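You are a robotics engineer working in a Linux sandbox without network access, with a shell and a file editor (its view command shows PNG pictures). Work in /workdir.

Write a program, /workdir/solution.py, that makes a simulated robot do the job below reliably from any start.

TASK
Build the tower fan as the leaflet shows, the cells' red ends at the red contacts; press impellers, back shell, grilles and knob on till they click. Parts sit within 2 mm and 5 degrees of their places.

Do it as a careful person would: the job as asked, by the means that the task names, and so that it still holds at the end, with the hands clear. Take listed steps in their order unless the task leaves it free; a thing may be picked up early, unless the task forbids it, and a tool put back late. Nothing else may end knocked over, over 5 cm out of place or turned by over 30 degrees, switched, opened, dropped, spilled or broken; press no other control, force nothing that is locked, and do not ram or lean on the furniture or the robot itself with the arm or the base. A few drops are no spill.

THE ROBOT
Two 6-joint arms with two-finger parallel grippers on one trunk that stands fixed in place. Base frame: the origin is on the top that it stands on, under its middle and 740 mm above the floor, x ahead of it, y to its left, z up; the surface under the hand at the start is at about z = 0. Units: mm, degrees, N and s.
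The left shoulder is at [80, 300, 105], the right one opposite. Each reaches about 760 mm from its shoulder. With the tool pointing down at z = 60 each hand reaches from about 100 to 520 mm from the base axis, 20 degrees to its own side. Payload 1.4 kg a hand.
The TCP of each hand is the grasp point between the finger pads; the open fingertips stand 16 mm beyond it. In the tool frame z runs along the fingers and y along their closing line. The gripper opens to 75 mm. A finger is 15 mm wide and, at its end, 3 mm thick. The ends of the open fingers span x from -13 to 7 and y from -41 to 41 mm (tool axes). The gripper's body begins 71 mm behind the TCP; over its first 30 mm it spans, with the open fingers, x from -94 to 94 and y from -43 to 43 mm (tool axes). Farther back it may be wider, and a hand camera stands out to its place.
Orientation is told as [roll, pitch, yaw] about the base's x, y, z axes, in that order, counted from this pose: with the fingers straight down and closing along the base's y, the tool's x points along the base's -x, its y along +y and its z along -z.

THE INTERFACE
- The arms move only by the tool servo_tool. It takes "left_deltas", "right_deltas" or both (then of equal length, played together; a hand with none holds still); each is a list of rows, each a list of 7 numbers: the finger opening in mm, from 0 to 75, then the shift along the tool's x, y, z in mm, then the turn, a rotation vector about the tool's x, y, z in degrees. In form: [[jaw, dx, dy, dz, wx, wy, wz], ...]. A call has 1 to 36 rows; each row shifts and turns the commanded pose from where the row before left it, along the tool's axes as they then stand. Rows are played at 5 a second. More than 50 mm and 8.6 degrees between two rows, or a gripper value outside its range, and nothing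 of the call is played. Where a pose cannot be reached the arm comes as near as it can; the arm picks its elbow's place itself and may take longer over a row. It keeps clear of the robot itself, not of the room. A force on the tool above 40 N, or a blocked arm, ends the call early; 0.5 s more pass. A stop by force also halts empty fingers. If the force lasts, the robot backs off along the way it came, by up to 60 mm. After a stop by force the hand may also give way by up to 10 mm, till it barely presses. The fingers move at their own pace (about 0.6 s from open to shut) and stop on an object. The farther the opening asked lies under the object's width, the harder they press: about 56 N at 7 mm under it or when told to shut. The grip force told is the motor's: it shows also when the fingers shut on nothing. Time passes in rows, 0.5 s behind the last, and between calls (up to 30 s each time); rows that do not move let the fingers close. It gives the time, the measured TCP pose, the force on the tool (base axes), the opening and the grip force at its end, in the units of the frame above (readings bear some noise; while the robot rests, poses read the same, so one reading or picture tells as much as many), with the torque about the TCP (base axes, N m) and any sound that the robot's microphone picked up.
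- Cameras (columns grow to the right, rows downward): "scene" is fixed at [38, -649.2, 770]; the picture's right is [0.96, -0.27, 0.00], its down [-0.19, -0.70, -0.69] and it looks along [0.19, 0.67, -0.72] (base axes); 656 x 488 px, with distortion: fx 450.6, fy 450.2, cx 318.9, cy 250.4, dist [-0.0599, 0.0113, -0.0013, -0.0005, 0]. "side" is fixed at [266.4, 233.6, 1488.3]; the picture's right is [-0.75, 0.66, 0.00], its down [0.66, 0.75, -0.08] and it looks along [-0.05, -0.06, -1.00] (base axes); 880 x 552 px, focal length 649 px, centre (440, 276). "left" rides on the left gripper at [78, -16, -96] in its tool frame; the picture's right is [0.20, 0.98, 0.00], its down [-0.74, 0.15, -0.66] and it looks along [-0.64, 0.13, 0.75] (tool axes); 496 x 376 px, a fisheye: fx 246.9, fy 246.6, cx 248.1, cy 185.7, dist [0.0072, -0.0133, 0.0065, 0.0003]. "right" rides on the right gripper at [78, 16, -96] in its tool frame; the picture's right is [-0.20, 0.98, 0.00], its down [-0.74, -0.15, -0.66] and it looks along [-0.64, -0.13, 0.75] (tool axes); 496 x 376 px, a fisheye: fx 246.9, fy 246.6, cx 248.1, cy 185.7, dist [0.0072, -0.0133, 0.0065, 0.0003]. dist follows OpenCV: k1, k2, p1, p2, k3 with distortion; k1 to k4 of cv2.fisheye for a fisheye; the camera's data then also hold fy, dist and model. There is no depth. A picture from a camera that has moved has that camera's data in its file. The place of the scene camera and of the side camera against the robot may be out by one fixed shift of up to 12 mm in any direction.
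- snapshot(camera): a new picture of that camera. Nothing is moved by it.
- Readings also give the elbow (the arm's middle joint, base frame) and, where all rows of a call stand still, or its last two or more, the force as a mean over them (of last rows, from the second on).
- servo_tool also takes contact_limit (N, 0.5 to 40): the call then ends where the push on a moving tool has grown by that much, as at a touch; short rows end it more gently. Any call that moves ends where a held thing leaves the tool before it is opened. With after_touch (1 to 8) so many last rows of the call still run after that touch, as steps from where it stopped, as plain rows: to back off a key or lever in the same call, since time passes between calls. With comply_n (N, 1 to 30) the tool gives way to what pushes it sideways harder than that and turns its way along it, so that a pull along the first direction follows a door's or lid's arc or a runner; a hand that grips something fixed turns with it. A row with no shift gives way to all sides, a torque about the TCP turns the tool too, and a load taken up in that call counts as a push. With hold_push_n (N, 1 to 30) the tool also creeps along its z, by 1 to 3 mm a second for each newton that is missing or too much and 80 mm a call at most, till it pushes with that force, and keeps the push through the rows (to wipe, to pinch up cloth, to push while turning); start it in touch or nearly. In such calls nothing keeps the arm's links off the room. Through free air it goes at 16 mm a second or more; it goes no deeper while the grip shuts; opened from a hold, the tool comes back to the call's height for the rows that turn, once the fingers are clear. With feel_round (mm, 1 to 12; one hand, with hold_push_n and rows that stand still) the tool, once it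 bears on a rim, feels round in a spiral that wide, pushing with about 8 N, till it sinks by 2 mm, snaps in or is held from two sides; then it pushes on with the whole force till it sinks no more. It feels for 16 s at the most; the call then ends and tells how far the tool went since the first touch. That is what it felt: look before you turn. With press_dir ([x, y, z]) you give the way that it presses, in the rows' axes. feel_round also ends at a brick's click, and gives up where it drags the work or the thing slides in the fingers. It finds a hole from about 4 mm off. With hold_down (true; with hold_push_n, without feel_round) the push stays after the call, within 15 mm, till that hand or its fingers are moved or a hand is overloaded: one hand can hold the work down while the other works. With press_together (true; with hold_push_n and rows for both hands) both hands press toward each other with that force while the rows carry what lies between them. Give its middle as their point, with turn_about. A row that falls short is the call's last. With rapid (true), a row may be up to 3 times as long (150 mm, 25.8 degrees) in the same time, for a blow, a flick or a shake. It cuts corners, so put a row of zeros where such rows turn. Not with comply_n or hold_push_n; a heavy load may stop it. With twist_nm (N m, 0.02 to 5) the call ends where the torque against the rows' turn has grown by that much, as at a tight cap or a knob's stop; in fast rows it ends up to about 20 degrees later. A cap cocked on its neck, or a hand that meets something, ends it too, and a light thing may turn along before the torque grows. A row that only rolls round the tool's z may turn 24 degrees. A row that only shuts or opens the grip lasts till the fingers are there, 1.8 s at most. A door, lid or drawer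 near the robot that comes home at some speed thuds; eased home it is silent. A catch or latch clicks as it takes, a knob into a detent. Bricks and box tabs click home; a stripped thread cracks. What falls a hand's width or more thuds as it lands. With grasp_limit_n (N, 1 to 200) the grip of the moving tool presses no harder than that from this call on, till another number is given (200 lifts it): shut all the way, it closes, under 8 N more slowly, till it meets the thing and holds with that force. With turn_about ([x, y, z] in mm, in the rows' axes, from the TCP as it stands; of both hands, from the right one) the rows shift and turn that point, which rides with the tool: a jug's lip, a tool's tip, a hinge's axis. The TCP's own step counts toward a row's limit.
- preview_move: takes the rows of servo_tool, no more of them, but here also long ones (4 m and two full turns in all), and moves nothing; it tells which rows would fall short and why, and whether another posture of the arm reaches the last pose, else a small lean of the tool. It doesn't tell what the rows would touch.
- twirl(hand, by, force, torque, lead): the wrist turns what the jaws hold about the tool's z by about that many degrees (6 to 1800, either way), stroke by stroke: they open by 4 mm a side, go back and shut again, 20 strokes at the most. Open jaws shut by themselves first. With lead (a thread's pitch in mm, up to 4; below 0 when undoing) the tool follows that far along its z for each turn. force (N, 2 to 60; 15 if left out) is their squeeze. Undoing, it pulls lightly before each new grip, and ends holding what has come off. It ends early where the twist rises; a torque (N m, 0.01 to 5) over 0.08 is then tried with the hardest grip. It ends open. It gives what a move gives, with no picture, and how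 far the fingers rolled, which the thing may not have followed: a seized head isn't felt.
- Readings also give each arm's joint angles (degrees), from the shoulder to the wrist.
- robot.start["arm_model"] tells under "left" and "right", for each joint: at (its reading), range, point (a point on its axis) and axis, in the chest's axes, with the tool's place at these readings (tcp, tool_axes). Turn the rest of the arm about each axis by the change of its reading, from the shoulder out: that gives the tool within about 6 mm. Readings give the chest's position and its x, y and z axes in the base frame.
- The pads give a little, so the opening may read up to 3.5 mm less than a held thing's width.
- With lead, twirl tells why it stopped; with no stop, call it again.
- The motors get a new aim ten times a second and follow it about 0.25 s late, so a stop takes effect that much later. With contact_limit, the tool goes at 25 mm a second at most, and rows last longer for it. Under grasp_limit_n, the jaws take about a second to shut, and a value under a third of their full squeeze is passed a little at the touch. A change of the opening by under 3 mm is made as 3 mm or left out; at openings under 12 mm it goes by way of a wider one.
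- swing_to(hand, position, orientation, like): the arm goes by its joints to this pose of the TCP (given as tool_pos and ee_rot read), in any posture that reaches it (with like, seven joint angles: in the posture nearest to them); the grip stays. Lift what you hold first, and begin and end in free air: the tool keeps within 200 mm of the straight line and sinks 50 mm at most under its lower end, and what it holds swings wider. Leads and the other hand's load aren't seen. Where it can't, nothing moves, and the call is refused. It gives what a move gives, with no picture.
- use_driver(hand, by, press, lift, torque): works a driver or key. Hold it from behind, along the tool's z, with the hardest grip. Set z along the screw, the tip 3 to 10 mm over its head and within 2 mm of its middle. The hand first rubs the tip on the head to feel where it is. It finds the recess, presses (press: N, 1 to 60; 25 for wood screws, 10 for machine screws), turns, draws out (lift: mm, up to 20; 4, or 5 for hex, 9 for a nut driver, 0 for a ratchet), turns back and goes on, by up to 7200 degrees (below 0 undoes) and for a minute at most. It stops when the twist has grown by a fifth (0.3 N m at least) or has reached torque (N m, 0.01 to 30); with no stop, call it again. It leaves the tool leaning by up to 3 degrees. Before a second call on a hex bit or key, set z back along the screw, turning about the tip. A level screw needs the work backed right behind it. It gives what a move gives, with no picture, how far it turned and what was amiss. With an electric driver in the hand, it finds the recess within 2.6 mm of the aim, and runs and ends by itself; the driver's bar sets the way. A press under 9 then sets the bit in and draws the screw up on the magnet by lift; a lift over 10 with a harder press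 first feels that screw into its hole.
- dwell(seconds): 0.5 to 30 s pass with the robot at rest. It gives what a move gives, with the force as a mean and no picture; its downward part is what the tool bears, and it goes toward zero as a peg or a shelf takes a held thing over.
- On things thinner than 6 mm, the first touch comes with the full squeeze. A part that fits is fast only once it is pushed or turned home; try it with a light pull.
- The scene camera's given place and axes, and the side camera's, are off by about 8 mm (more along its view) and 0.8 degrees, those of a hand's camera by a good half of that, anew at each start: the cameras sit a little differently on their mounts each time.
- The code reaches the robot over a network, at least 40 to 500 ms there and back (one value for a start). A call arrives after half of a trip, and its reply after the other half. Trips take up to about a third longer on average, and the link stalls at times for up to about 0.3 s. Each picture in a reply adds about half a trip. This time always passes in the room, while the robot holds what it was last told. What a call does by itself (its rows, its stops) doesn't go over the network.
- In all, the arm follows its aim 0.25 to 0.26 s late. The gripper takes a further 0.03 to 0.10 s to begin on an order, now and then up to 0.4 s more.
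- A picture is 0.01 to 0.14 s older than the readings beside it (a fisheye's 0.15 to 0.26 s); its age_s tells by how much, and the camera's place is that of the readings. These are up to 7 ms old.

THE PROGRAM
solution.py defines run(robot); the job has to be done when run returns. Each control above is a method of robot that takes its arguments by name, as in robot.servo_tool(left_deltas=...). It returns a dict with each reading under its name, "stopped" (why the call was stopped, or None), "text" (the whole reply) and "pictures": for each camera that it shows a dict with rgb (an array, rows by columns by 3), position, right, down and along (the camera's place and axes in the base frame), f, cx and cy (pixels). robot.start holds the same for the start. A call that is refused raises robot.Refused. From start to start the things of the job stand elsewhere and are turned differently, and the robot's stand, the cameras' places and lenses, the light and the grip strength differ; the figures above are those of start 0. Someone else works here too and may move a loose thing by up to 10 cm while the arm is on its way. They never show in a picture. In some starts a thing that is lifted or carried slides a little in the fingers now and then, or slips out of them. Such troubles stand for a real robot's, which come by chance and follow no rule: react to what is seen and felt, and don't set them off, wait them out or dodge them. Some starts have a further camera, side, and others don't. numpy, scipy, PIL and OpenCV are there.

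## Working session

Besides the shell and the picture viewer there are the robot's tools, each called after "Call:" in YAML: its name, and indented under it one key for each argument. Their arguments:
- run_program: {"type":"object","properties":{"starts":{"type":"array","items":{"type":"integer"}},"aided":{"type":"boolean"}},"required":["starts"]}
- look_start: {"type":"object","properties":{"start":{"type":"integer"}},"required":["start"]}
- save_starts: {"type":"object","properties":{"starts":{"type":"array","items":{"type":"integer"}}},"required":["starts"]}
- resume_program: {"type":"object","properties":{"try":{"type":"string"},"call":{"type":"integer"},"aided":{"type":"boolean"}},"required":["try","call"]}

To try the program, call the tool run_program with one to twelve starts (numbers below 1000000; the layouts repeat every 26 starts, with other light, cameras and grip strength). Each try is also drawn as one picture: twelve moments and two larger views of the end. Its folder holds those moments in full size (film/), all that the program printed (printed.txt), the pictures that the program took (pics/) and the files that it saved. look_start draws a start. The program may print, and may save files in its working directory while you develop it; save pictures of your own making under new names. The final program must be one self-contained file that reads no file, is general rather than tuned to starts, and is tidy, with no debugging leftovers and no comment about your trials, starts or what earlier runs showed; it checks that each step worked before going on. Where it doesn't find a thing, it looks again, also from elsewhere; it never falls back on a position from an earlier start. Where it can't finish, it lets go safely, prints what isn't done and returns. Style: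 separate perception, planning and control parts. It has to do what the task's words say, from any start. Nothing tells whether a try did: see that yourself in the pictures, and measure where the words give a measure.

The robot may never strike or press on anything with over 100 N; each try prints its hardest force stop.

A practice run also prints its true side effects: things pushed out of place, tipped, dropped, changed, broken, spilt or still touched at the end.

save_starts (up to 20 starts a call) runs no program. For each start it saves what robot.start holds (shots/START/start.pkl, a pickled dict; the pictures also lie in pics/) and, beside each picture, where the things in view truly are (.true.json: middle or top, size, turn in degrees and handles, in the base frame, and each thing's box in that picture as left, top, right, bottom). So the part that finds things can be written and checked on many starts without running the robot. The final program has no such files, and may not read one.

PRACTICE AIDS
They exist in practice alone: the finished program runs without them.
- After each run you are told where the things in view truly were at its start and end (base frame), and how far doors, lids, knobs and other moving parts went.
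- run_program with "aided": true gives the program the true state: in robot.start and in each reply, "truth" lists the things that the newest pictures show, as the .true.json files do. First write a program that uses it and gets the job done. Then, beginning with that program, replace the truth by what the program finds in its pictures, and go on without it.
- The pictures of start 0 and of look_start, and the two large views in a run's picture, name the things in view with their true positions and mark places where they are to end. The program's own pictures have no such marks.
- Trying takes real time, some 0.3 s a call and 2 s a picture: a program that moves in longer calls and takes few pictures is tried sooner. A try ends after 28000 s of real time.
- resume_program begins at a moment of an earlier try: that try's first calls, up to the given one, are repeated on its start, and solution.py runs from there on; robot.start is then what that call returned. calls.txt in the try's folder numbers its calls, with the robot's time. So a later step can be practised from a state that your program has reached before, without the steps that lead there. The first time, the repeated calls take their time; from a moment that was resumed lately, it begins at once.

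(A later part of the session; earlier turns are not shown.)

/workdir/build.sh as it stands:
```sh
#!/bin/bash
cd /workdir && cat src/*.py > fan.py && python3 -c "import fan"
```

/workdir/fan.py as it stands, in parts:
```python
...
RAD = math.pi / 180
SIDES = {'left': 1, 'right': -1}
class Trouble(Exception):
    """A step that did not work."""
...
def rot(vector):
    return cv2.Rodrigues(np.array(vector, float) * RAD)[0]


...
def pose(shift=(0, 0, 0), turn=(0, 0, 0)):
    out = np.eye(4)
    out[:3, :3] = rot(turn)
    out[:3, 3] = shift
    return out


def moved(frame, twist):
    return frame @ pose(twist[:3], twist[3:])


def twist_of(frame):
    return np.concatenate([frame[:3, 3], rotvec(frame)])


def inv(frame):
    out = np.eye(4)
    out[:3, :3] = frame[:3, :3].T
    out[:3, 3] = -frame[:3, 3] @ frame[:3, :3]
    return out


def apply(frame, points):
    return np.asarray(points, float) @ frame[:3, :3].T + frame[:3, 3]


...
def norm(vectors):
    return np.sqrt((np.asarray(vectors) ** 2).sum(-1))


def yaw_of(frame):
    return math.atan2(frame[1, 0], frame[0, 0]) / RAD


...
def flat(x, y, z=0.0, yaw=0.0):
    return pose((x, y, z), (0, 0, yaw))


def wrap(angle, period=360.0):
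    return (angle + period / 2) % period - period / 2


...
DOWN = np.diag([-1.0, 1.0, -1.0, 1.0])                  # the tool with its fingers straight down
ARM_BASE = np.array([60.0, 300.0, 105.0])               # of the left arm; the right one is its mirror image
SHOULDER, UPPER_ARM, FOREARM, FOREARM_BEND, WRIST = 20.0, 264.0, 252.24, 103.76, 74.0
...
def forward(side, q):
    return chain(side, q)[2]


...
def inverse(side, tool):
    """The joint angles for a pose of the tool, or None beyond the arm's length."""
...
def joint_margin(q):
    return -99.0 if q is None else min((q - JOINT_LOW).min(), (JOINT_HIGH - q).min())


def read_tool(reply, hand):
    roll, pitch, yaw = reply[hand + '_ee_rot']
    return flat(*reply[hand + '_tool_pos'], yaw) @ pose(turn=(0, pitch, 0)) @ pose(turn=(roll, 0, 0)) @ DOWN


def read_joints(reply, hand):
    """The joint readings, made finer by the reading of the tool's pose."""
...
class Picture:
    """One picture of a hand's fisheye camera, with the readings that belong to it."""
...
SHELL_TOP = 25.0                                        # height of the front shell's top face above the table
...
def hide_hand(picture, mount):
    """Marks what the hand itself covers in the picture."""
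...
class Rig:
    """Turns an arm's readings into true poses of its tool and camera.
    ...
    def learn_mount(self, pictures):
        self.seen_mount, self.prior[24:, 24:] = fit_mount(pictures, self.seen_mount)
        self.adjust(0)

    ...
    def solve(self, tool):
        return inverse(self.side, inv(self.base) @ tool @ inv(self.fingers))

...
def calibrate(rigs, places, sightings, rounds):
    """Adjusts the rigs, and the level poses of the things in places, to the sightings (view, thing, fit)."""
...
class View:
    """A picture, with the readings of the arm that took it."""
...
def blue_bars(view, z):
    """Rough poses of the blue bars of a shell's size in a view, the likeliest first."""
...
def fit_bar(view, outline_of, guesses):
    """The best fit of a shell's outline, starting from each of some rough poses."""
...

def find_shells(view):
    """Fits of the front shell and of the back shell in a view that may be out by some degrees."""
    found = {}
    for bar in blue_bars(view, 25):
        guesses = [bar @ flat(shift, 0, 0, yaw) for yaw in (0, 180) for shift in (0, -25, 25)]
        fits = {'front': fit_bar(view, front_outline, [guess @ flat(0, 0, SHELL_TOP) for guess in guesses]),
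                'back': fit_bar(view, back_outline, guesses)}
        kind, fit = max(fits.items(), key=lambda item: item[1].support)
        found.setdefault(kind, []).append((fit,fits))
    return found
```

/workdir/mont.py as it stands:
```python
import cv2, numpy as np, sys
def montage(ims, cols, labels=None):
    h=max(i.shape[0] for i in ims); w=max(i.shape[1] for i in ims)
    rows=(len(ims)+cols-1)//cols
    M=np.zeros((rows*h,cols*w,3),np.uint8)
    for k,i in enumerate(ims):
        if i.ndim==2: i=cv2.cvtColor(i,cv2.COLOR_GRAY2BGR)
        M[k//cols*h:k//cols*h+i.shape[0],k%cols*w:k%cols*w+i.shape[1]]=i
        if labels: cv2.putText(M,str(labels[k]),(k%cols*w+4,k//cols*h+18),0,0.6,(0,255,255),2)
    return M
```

```bash
cd /workdir && export OMP_NUM_THREADS=1 && python3 - <<'E'
s=open('src/g_find.py').read()
i=s.index('def find_shells'); s=s[:i]+'''def find_front_shell(views):
    """The front shell's rough pose, from views that may be out by some degrees, or None."""
    found = []
    for view in views:
        for bar in blue_bars(view, SHELL_TOP)[:2]:
            guesses = [bar @ flat(shift, 0, SHELL_TOP, yaw) for yaw in (0, 180) for shift in (0, -30, 30)]
            fit = fit_bar(view, front_outline, guesses)
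            if fit.support > 0.87 and fit.shown > 0.3:
                seen = view.camera @ fit.seen_at
                found.append((fit.shown * fit.support ** 4, flat(*seen[:2, 3], SHELL_TOP, yaw_of(seen))))
    return max(found, key=lambda item: item[0])[1] if found else None


def sight_front_shell(view, shell, widely):
    """A fit of the empty front shell near its known pose, or None."""
    shifts = itertools.product((0, -25, 25), (0, -20, 20)) if widely else [(0, 0)]
    fit = fit_bar(view, front_outline, [shell @ flat(x, y) for x, y in shifts])
    near = norm((view.camera @ fit.seen_at - shell)[:3, 3]) < (60 if widely else 20)
    return fit if near and fit.support > 0.86 and fit.shown > 0.2 else None


'''
open('src/g_find.py','w').write(s)
E
cat > src/m_arm.py <<'E'
# ================================================================ control: one arm

FRICTION = np.array([0.37, 0.8, 0.75, 0.6, 0.7, 0.55])  # how far each joint trails its aim
STIFFNESS = np.array([80, 80, 80, 10, 10, 10]) * RAD    # N m for a degree


class Arm:
    """Moves one arm by its joints, allowing for their offsets, play and friction."""

    def __init__(self, robot, hand):
        self.robot, self.hand, self.side = robot, hand, SIDES[hand]
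        self.rig = Rig(self.side)
        self.reply = robot.start
        self.aim = read_tool(robot.start, hand)
        self.q = read_joints(robot.start, hand)
        self.way, self.bias = np.zeros(6), np.zeros(6)
        self.jaw = 75.0

    @property
    def angles(self):
        return self.rig.angles(self.q, self.way)

    @property
    def tool(self):
        return self.rig.tool(self.angles)

    @property
    def width(self):
        return self.reply[self.hand + '_grip_width']

    def look(self):
        picture = Picture(self.robot.snapshot(camera=self.hand)['pictures'][self.hand], self.width)
        return View(picture, self.rig, self.q, self.way)

    def send(self, aims, jaw=None):
        """Plays a row for each aim, which are joint readings, and more rows where one would be too long."""
        self.jaw = self.jaw if jaw is None else float(np.clip(jaw, 0, 75))
        rows, last = [], inverse(self.side, self.aim)
        for aim in aims:
            step = twist_of(inv(self.aim) @ forward(self.side, aim))
            count = 1 + int(max(norm(step[:3]) / 47, norm(step[3:]) / 8.2))
            for part in range(1, count + 1):
                tool = forward(self.side, last + (aim - last) * part / count)
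                rows.append([self.jaw] + twist_of(inv(self.aim) @ tool).tolist())
                self.aim = tool
            last = aim
        for first in range(0, len(rows), 36):
            self.reply = self.robot.servo_tool(**{self.hand + '_deltas': rows[first:first + 36]})
            if self.reply['stopped'] or any('out of reach' in key for key in self.reply):
                break
        else:
            self.take_readings(aims)
            return
        self.take_readings([])
        self.aim = forward(self.side, self.q)
        raise Trouble(f"the {self.hand} arm was stopped: {self.reply['stopped'] or 'out of reach'}")

    def take_readings(self, aims):
        """Reads the joints, and works out from the aims on the way which way each of them last turned."""
        q, before = read_joints(self.reply, self.hand), self.q
        for aim in [*aims, None]:
            after = q if aim is None else np.clip(before, aim - self.bias - FRICTION - 0.3, aim - self.bias + FRICTION + 0.3)
            turned = after - before
            if aim is None:
                turned = np.where(abs(before - self.q) > 0.3, 0, turned)
            self.way = np.clip(self.way + np.where(abs(turned) > 0.06, turned, 0) / 0.15, -1, 1)
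            before = after
        self.q = q

    def aims_for(self, path):
        """Aims that lead the links through the angles of a path. Joints that need not turn are left at rest."""
        aims, last, way, lead = [], self.angles, self.way, np.zeros(6)
        for angles in path:
            turns = abs(angles - last) > 0.12
            way = np.where(turns, np.sign(angles - last), way)
            last, lead = np.where(turns, angles, last), np.where(turns, way * FRICTION, lead)
            aims.append(np.where(lead != 0, angles - self.rig.offset + self.rig.play * way + lead, self.q) + self.bias)
        return aims

    def follow(self, path, jaw=None, rest=1):
        """Moves through free air along a path of link angles."""
        start, aims = self.angles, self.aims_for(path)
        self.send(aims + aims[-1:] * rest, jaw)
        run = abs(path[-1] - (path[-2] if len(path) > 1 else start)) > 0.5
        self.bias += 0.25 * run * np.clip(path[-1] - self.angles, -0.5, 0.5) * (rest > 0)

    def grip(self, jaw, rows=1):
        self.send([self.q + self.bias] * rows, jaw)


E
cat > src/k_plan.py <<'E'
# ============================================================== planning: motions

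def between(start, end, step=5.0):
    count = max(1, math.ceil(abs(end - start).max() / step))
    return [start + (end - start) * part / count for part in range(1, count + 1)]


def raised(tool, height):
    return pose((0, 0, height)) @ tool


def stance(rig, tool, margin=4.0):
    """Link angles that bring the TCP to its place, with the tool leaning outward no more than it must."""
    away = tool[:2, 3] - ARM_BASE[:2] * (1, rig.side)
    axis = np.array([away[1], -away[0], 0]) / norm(away)
    for lean in range(0, 66, 3):
        leaning = tool.copy()
        leaning[:3, :3] = rot(axis * lean) @ tool[:3, :3]
        angles = rig.solve(leaning)
        if angles is not None and joint_margin(angles - rig.offset) >= margin:
            return angles
    return None


def straight(rig, start, end, step):
    """Link angles along a straight way between two poses of the tool."""
    twist = twist_of(inv(start) @ end)
    count = max(1, math.ceil(norm(twist[:3]) / step))
    return [stance(rig, moved(start, twist * part / count), 2.0) for part in range(1, count + 1)]


def lifted(rig, angles, height):
    """The angles with the shoulder turned back till the TCP is at least so high."""
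    angles = angles.copy()
    for _ in range(3):
        tool = rig.tool(angles)
        arm = norm(tool[:2, 3] - ARM_BASE[:2] * (1, rig.side)) - SHOULDER
        angles[1] -= max(0.0, height - tool[2, 3]) / max(arm, 150) / RAD
    return angles


E
./build.sh
cat > ex.py <<'E'
from dev import *
import fan
SCAN=np.array([[29,-13,127,74,136,-103],[14,-12,125,83,138,-80],[-4,10,90,84,106,-32],[20,8,92,75,90,20],[-14,8,84,74,79,85],[10,7,95,72,60,95]],float)
LOG=[]
_look=Arm.look
def look(self,tag=''):
    s=self.robot.snapshot(camera=self.hand); data=s['pictures'][self.hand]
    v=View(Picture(data,self.width),self.rig,self.q,self.way)
    if getattr(self,'ready',0): hide_hand(v.picture,self.rig.mount)
    LOG.append(dict(h=self.hand,tag=tag,pic=data,jaw=self.width,q=self.q,way=self.way,truth=self.reply.get('truth'),t=self.reply['t']))
    return v
Arm.look=look
def save(arms,**k): pickle.dump(dict(log=LOG,rigs={h:a.rig for h,a in arms.items()},**k),open('log.pkl','wb'))
def travel(a,goal,jaw=None,H=125,rest=1):
    s=a.angles; up=lifted(a.rig,s,H); dn=lifted(a.rig,goal,H)
    path=(between(s,up) if abs(up-s).max()>.5 else [])+[lifted(a.rig,q,H) for q in between(up,dn,6)]+(between(dn,goal,3) if abs(dn-goal).max()>.5 else [])
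    a.follow(path,jaw,rest)
PARK=np.array([0,5,95,75,90,0.])
def setup(robot):
    arms={h:Arm(robot,h) for h in SIDES}; V=[]
    for h,a in arms.items():
        W=[]
        for i,q in enumerate(SCAN[::-1]):
            travel(a,q,75 if i%2==0 else 0,rest=2); W.append(a.look('scan'))
        a.rig.learn_mount([v.picture for v in W[:5]]); a.ready=1
        for v in W: hide_hand(v.picture,a.rig.mount)
        V+=W
    rigs=[a.rig for a in arms.values()]; places={'shell':find_front_shell(V)}
    for wide in (1,0):
        S=[(v,'shell',f) for v in V for f in [sight_front_shell(v,places['shell'],wide)] if f]; calibrate(rigs,places,S,5)
    for h,a in arms.items():
        sh=places['shell']; base=ARM_BASE[:2]*(1,a.side); x=apply(inv(sh),[*base,0])[0]
        for spin,dx,z in ((70,60,115),(20,0,100),(-40,60,105),(-85,0,100)):
            p=apply(sh,[np.clip(x,-100,100)+dx*a.side,0,0]); d=p[:2]-base; hd=math.atan2(d[1],d[0])/RAD; p[:2]=base+d*min(1,470/norm(d))
            q=stance(a.rig,flat(p[0],p[1],z,hd+spin*a.side)@DOWN)
            travel(a,q,0,rest=2); v=a.look('cal'); V.append(v); f=sight_front_shell(v,places['shell'],1)
            if f: S.append((v,'shell',f)); calibrate(rigs,places,S,4)
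        travel(a,PARK,75)
    return arms,places,S,V
E
cat > solution.py <<'E'
import sys
sys.path.insert(0,'/workdir')
from ex import *
G={'motor':35.5,'impeller':19.5,'duct':24,'cell':19,'board':21,'back':30,'grille':19,'knob':20}
def run(robot):
    arms,places,S,V=setup(robot)
    print(len(S),twist_of(places['shell']))
    try:
      for kind,z in G.items():
        C=[]
        for t in arms['left'].reply['truth']:
            if kind not in t['name']: continue
            for h,a in arms.items():
                d=np.array(t['centre'][:2])-ARM_BASE[:2]*(1,a.side); hd=math.atan2(d[1],d[0])/RAD
                yaw=hd if kind not in('cell','board','back') else hd+wrap(t['yaw']-hd,90 if kind=='board' else 180)
                if 190<norm(d)<440 and t['centre'][0]>110: C.append((abs(norm(d)-300),h,t,yaw,hd))
        if not C: print('none',kind); continue
        _,h,t,yaw,hd=min(C,key=lambda c:c[0]); a=arms[h]
        T=flat(*t['centre'][:2],z+t['foot_top_z'][0],yaw)@DOWN@pose((1.5,0,0))
        for sp,up in ((60,75),(-60,75)):
            travel(a,stance(a.rig,flat(*t['centre'][:2],z+up,hd+sp)@DOWN),75,rest=2); a.look(kind+' hover')
        travel(a,stance(a.rig,raised(T,55)),75,rest=2); a.look(kind+' hover')
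        a.follow(straight(a.rig,a.tool,T,12),rest=2); e=(a.tool-T)[:3,3]; a.look(kind+' open')
        a.grip(0); w=a.width; a.look(kind+' shut')
        T=a.tool; a.follow(straight(a.rig,T,raised(T,50),15),rest=2); a.look(kind+' held')
        print(kind,h,e,w,a.width,a.reply[h+'_grip_force'],a.bias)
        a.follow(straight(a.rig,a.tool,raised(T,.5),10),rest=2); a.grip(min(75,w+15)); a.follow(straight(a.rig,a.tool,raised(T,55),15)); travel(a,PARK,75)
      r=robot.preview_move(left_deltas=[[75,200,0,0,0,0,0],[75,100,0,50,0,0,0]]); print({k:v for k,v in r.items() if k!='truth'})
    finally: save(arms,places=places)
E

```

```text
(no output)
```

Call:
run_program:
  starts: [0,4,13,17]
  aided: true

```text
start 0: the program ran to its end; ended at 334 s after 171 calls; force stops 0; side effects: none; picture: runs/010_start0/film.png
truly, at the start (base frame, mm): tower fan motor middle [151.0, 450.0, 20.0], turned 158.0 degrees; air duct middle [159.0, -46.0, 13.0], turned 29.0 degrees; tower fan motor middle [513.0, 507.0, 20.0], turned 20.0 degrees; air duct middle [201.0, -200.0, 13.0], turned 16.0 degrees; tower fan motor middle [252.0, 446.0, 20.0], turned 152.0 degrees; air duct middle [345.0, -344.0, 13.0], turned 18.0 degrees; red-tipped cell middle [332.0, 369.0, 17.0], turned -78.0 degrees; red-tipped cell middle [538.0, 389.0, 9.0], turned -43.0 degrees; control board middle [468.0, -158.0, 26.0], turned 75.0 degrees; impeller middle [457.0, 245.0, 7.0], turned -2.0 degrees; impeller middle [443.0, 346.0, 7.0], turned -135.0 degrees; impeller middle [314.0, 566.0, 7.0], turned 86.0 degrees; tower fan back shell middle [383.0, 138.0, 21.0], turned -89.0 degrees; speed knob middle [396.0, -222.0, 8.0], turned -150.0 degrees; inlet grille middle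 [341.0, -118.0, 6.0], turned 146.0 degrees; inlet grille middle [227.0, -379.0, 6.0], turned 1.0 degrees
truly, at the end (base frame, mm): tower fan motor middle [151.0, 450.0, 20.0], turned 158.0 degrees; air duct middle [159.0, -46.0, 13.0], turned 29.0 degrees; tower fan motor middle [513.0, 507.0, 20.0], turned 20.0 degrees; air duct middle [201.0, -200.0, 13.0], turned 16.0 degrees; tower fan motor middle [251.0, 448.0, 20.0], turned 152.0 degrees; air duct middle [347.0, -337.0, 13.0], turned 18.0 degrees; red-tipped cell middle [334.0, 368.0, 17.0], turned -76.0 degrees; red-tipped cell middle [538.0, 389.0, 9.0], turned -43.0 degrees; control board middle [466.0, -154.0, 26.0], turned 75.0 degrees; impeller middle [457.0, 245.0, 7.0], turned -2.0 degrees; impeller middle [443.0, 346.0, 7.0], turned -135.0 degrees; impeller middle [312.0, 569.0, 7.0], turned 86.0 degrees; tower fan back shell middle [381.0, 138.0, 21.0], turned -89.0 degrees; speed knob middle [395.0, -219.0, 8.0], turned -152.0 degrees; inlet grille middle [341.0, -117.0, 6.0], turned 146.0 degrees; inlet grille middle [227.0, -379.0, 6.0], turned 1.0 degrees
12 [279.29 106.93  25.     0.     0.   -90.4 ]
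motor left [0.36 0.25 0.61] 48.6 48.6 55.6 [ 0.12 -0.16 -0.09 -0.04  0.19  0.23]
impeller left [0.71 0.24 1.05] 35.4 35.4 56.2 [ 0.01  0.08 -0.19  0.07  0.19  0.23]
duct right [-0.91  0.12 -0.25] 49.7 49.7 55.6 [-0.08  0.1  -0.16 -0.12  0.14  0.  ]
cell left [-4.68 -1.19  3.19] 23.7 16.4 55.5 [ 0.07  0.   -0.   -0.1   0.19  0.23]
board right [-3.62 -1.26 -4.92] 28.9 28.9 56.1 [-0.14  0.2  -0.33  0.05  0.14  0.  ]
back left [-1.67  1.52  0.45] 59.3 59.3 55.8 [ 0.15  0.26 -0.22 -0.    0.19  0.18]
grille right [0.84 0.79 0.77] 56.4 56.4 55.8 [-0.18  0.24 -0.34  0.01  0.14 -0.12]
knob right [ 1.02 -1.21  1.97] 20.3 20.3 56.7 [-0.07  0.25 -0.14 -0.1   0.14 -0.12]
{'stopped': None, 'text': "left hand would fall short: row 1, 2 (row 1: the arm would meet the robot's body; short by 16.0 mm and 0.0 degrees; no clear posture reaches the last pose from here)", 'left hand would fall short': "row 1, 2 (row 1: the arm would meet the robot's body; short by 16.0 mm and 0.0 degrees; no clear posture reaches the last pose from here)", 'pictures': {}}

start 4: the program ran to its end; ended at 286 s after 155 calls; force stops 0; side effects: none; picture: runs/010_start4/film.png
truly, at the start (base frame, mm): tower fan motor middle [346.0, 276.0, 20.0], turned 103.0 degrees; air duct middle [157.0, -93.0, 13.0], turned 115.0 degrees; tower fan motor middle [147.0, 2.0, 20.0], turned -156.0 degrees; air duct middle [359.0, -209.0, 13.0], turned -24.0 degrees; tower fan motor middle [235.0, 409.0, 20.0], turned -20.0 degrees; air duct middle [535.0, -349.0, 13.0], turned 174.0 degrees; red-tipped cell middle [439.0, 278.0, 17.0], turned -99.0 degrees; red-tipped cell middle [340.0, 406.0, 9.0], turned 8.0 degrees; control board middle [106.0, -177.0, 26.0], turned 38.0 degrees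; impeller middle [467.0, 83.0, 7.0], turned 54.0 degrees; impeller middle [117.0, 194.0, 7.0], turned -54.0 degrees; impeller middle [312.0, 353.0, 7.0], turned 15.0 degrees; tower fan back shell middle [377.0, 18.0, 21.0], turned -88.0 degrees; speed knob middle [462.0, -298.0, 8.0], turned -167.0 degrees; inlet grille middle [410.0, -507.0, 6.0], turned 62.0 degrees; inlet grille middle [268.0, -252.0, 6.0], turned 157.0 degrees
truly, at the end (base frame, mm): tower fan motor middle [346.0, 276.0, 20.0], turned 103.0 degrees; air duct middle [157.0, -93.0, 13.0], turned 115.0 degrees; tower fan motor middle [149.0, 7.0, 20.0], turned -157.0 degrees; air duct middle [360.0, -203.0, 13.0], turned -25.0 degrees; tower fan motor middle [235.0, 409.0, 20.0], turned -20.0 degrees; air duct middle [535.0, -349.0, 13.0], turned 174.0 degrees; red-tipped cell middle [439.0, 278.0, 17.0], turned -99.0 degrees; red-tipped cell middle [341.0, 412.0, 9.0], turned 11.0 degrees; control board middle [106.0, -177.0, 26.0], turned 38.0 degrees; impeller middle [467.0, 83.0, 7.0], turned 54.0 degrees; impeller middle [117.0, 194.0, 7.0], turned -54.0 degrees; impeller middle [234.0, 302.0, 7.0], turned 16.0 degrees; tower fan back shell middle [390.0, 16.0, 21.0], turned -86.0 degrees; speed knob middle [466.0, -298.0, 8.0], turned -166.0 degrees; inlet grille middle [410.0, -507.0, 6.0], turned 62.0 degrees; inlet grille middle [266.0, -249.0, 6.0], turned 156.0 degrees
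6 [264.88   0.24  25.     0.     0.   -92.31]
motor left [-2.13  2.05  9.58] 44.9 44.9 56.3 [-0.18  0.15 -0.14 -0.05 -0.01 -0.24]
impeller left [-2.62  1.28 11.18] 0.0 0.0 40.1 [-0.14  0.22 -0.24 -0.07 -0.01 -0.24]
duct right [-0.05 -0.85  0.07] 47.8 47.6 57.1 [-0.04  0.05 -0.21  0.11  0.02  0.  ]
cell left [-0.75 -0.17  0.57] 16.3 16.3 56.9 [-0.13  0.37 -0.57  0.15 -0.01 -0.24]
none board
back left [-2.26  3.67 22.39] 46.2 46.2 57.0 [-0.14 -0.2  -0.12 -0.01 -0.01 -0.13]
grille right [0.09 0.07 0.26] 56.6 56.6 57.3 [ 0.02 -0.11 -0.07  0.04  0.02  0.  ]
knob right [-0.04  1.    0.15] 20.7 20.7 57.5 [-0.07  0.11  0.07 -0.06  0.02  0.  ]
{'stopped': None, 'text': "left hand would fall short: row 1, 2 (row 1: the arm would meet the robot's body; short by 21.0 mm and 0.0 degrees; no clear posture reaches the last pose from here)", 'left hand would fall short': "row 1, 2 (row 1: the arm would meet the robot's body; short by 21.0 mm and 0.0 degrees; no clear posture reaches the last pose from here)", 'pictures': {}}

start 13: the program ran to its end; ended at 333 s after 171 calls; force stops 0; side effects: none; picture: runs/010_start13/film.png
truly, at the start (base frame, mm): tower fan motor middle [426.0, 518.0, 20.0], turned -86.0 degrees; air duct middle [127.0, -102.0, 13.0], turned -81.0 degrees; tower fan motor middle [242.0, 484.0, 20.0], turned 138.0 degrees; air duct middle [434.0, -359.0, 13.0], turned -52.0 degrees; tower fan motor middle [116.0, 556.0, 20.0], turned -19.0 degrees; air duct middle [282.0, -282.0, 13.0], turned -13.0 degrees; red-tipped cell middle [256.0, 380.0, 9.0], turned 93.0 degrees; red-tipped cell middle [501.0, 378.0, 9.0], turned -83.0 degrees; control board middle [198.0, -124.0, 26.0], turned -20.0 degrees; impeller middle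 [151.0, 150.0, 7.0], turned 27.0 degrees; impeller middle [197.0, 333.0, 7.0], turned -47.0 degrees; impeller middle [357.0, 487.0, 7.0], turned 78.0 degrees; tower fan back shell middle [390.0, 99.0, 21.0], turned -89.0 degrees; speed knob middle [302.0, -207.0, 8.0], turned 161.0 degrees; inlet grille middle [159.0, -352.0, 6.0], turned -99.0 degrees; inlet grille middle [422.0, -144.0, 6.0], turned 7.0 degrees
truly, at the end (base frame, mm): tower fan motor middle [426.0, 518.0, 20.0], turned -86.0 degrees; air duct middle [123.0, -99.0, 13.0], turned -81.0 degrees; tower fan motor middle [242.0, 484.0, 20.0], turned 138.0 degrees; air duct middle [434.0, -359.0, 13.0], turned -52.0 degrees; tower fan motor middle [131.0, 543.0, 20.0], turned -21.0 degrees; air duct middle [286.0, -293.0, 13.0], turned -11.0 degrees; red-tipped cell middle [274.0, 380.0, 9.0], turned 90.0 degrees; red-tipped cell middle [501.0, 378.0, 9.0], turned -83.0 degrees; control board middle [191.0, -120.0, 26.0], turned -26.0 degrees; impeller middle [151.0, 150.0, 7.0], turned 27.0 degrees; impeller middle [197.0, 333.0, 7.0], turned -47.0 degrees; impeller middle [353.0, 488.0, 7.0], turned 58.0 degrees; tower fan back shell middle [390.0, 98.0, 21.0], turned -90.0 degrees; speed knob middle [309.0, -214.0, 8.0], turned 158.0 degrees; inlet grille middle [159.0, -352.0, 6.0], turned -99.0 degrees; inlet grille middle [467.0, -139.0, 6.0], turned 86.0 degrees
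11 [281.53 122.13  25.     0.     0.   -86.84]
motor left [-2.06 -4.6  17.53] 0.4 0.4 58.9 [ 0.01  0.24  0.1  -0.25  0.09  0.02]
impeller left [-2.16 -0.36 13.65] 0.0 0.0 41.1 [-0.1   0.4  -0.04 -0.29  0.09  0.02]
duct right [ 1.21 -0.42 -0.53] 43.3 43.3 58.8 [ 0.05 -0.17 -0.04 -0.08  0.03 -0.1 ]
cell left [ 0.5   0.96 -0.34] 16.4 16.4 58.2 [-0.13  0.12 -0.15 -0.22  0.09  0.02]
board right [ 0.19 -0.39  1.53] 12.5 12.5 59.0 [ 0.05  0.16 -0.28  0.03  0.03 -0.1 ]
back left [ 1.8  -1.25  3.98] 60.1 60.1 59.4 [-0.12  0.   -0.05 -0.15  0.09 -0.09]
grille right [-0.14  0.32  0.6 ] 0.0 0.0 41.7 [ 0.15  0.42 -0.55  0.22  0.03  0.03]
knob right [1.1  0.29 0.52] 0.0 0.0 45.8 [ 0.04  0.16 -0.46  0.16  0.03  0.03]
{'stopped': None, 'text': "left hand would fall short: row 2 (row 2: the arm would meet the robot's body; short by 98.0 mm and 0.0 degrees; no clear posture reaches the last pose from here)", 'left hand would fall short': "row 2 (row 2: the arm would meet the robot's body; short by 98.0 mm and 0.0 degrees; no clear posture reaches the last pose from here)", 'pictures': {}}

start 17: the program ran to its end; ended at 322 s after 171 calls; force stops 0; side effects: none; picture: runs/010_start17/film.png
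truly, at the start (base frame, mm): tower fan motor middle [171.0, 248.0, 20.0], turned 176.0 degrees; air duct middle [124.0, -101.0, 13.0], turned -20.0 degrees; tower fan motor middle [292.0, 320.0, 20.0], turned 102.0 degrees; air duct middle [331.0, -359.0, 13.0], turned -102.0 degrees; tower fan motor middle [145.0, 494.0, 20.0], turned 158.0 degrees; air duct middle [332.0, -265.0, 13.0], turned -93.0 degrees; red-tipped cell middle [438.0, 460.0, 9.0], turned 31.0 degrees; red-tipped cell middle [534.0, 316.0, 9.0], turned 121.0 degrees; control board middle [437.0, -358.0, 26.0], turned -149.0 degrees; impeller middle [189.0, 145.0, 7.0], turned 162.0 degrees; impeller middle [385.0, 359.0, 7.0], turned -128.0 degrees; impeller middle [358.0, 517.0, 7.0], turned -170.0 degrees; tower fan back shell middle [392.0, 22.0, 21.0], turned -83.0 degrees; speed knob middle [470.0, -267.0, 8.0], turned 21.0 degrees; inlet grille middle [143.0, 4.0, 6.0], turned 114.0 degrees; inlet grille middle [238.0, -294.0, 6.0], turned -44.0 degrees
truly, at the end (base frame, mm): tower fan motor middle [171.0, 248.0, 20.0], turned 176.0 degrees; air duct middle [124.0, -101.0, 13.0], turned -20.0 degrees; tower fan motor middle [291.0, 322.0, 20.0], turned 102.0 degrees; air duct middle [331.0, -358.0, 13.0], turned -101.0 degrees; tower fan motor middle [145.0, 494.0, 20.0], turned 158.0 degrees; air duct middle [332.0, -265.0, 13.0], turned -93.0 degrees; red-tipped cell middle [438.0, 465.0, 9.0], turned 31.0 degrees; red-tipped cell middle [534.0, 316.0, 9.0], turned 121.0 degrees; control board middle [435.0, -354.0, 26.0], turned -148.0 degrees; impeller middle [189.0, 145.0, 7.0], turned 162.0 degrees; impeller middle [387.0, 363.0, 7.0], turned -129.0 degrees; impeller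 middle [358.0, 517.0, 7.0], turned -170.0 degrees; tower fan back shell middle [378.0, 24.0, 30.0], turned -82.0 degrees; speed knob middle [470.0, -264.0, 8.0], turned 20.0 degrees; inlet grille middle [134.0, 6.0, 6.0], turned 113.0 degrees; inlet grille middle [238.0, -294.0, 6.0], turned -44.0 degrees
12 [289.65  10.07  25.     0.     0.   -90.67]
motor left [-0.88  0.79  0.08] 48.6 48.6 57.0 [-0.08  0.1   0.03 -0.18  0.05 -0.01]
impeller left [0.1  0.84 0.44] 32.4 32.4 57.0 [-0.09  0.05  0.08 -0.25  0.05 -0.01]
duct right [ 0.83  0.9  -0.31] 49.0 49.0 56.1 [-0.01 -0.04 -0.08 -0.08  0.2  -0.03]
cell left [2.24 0.99 3.55] 16.2 16.2 56.9 [-0.05  0.04  0.1  -0.14  0.05 -0.01]
board right [-1.3   0.49  0.49] 13.0 13.0 56.9 [ 0.03  0.06 -0.13 -0.02  0.2  -0.03]
back left [ 1.13  4.23 -5.79] 36.7 36.7 57.1 [-0.    0.48  0.18 -0.09  0.05  0.12]
grille left [-0.02  7.87  0.02] 56.2 56.2 56.3 [ 0.04  0.52 -0.2  -0.13  0.05  0.19]
knob right [-0.57 -0.49  1.49] 20.5 20.5 57.3 [ 0.05  0.11 -0.02  0.    0.2   0.1 ]
{'stopped': None, 'text': 'left hand would fall short: row 1, 2 (row 1: joint 4 at its end (1 is at the shoulder); short by 9.0 mm and 0.0 degrees; no clear posture reaches the last pose from here)', 'left hand would fall short': 'row 1, 2 (row 1: joint 4 at its end (1 is at the shoulder); short by 9.0 mm and 0.0 degrees; no clear posture reaches the last pose from here)', 'pictures': {}}
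```

```bash
cd /workdir; ls; ls src; wc -l src/*; cat build.sh
```

```text
__pycache__
an1.py
an2.py
ba1.py
build.sh
cal1.py
cal_008_start1.pkl
cal_008_start8.pkl
dev.py
edge.py
em1.py
em2.py
ex.py
fan.py
fing.pkl
fing1.py
fing2.py
fkfit.py
lib.py
mont.py
pics
plot.py
runs
scan1.py
shellT.pkl
shots
solution.py
src
start0
sweep.py
t.py
t2.py
truths.py
v
a_head.py
b_kin.py
c_pic.py
d_shapes.py
e_fit.py
f_rig.py
g_find.py
k_plan.py
m_arm.py
   87 src/a_head.py
   75 src/b_kin.py
  119 src/c_pic.py
   57 src/d_shapes.py
   85 src/e_fit.py
  100 src/f_rig.py
   63 src/g_find.py
   41 src/k_plan.py
   90 src/m_arm.py
  717 total
#!/bin/bash
cd /workdir && cat src/*.py > fan.py && python3 -c "import fan"
```

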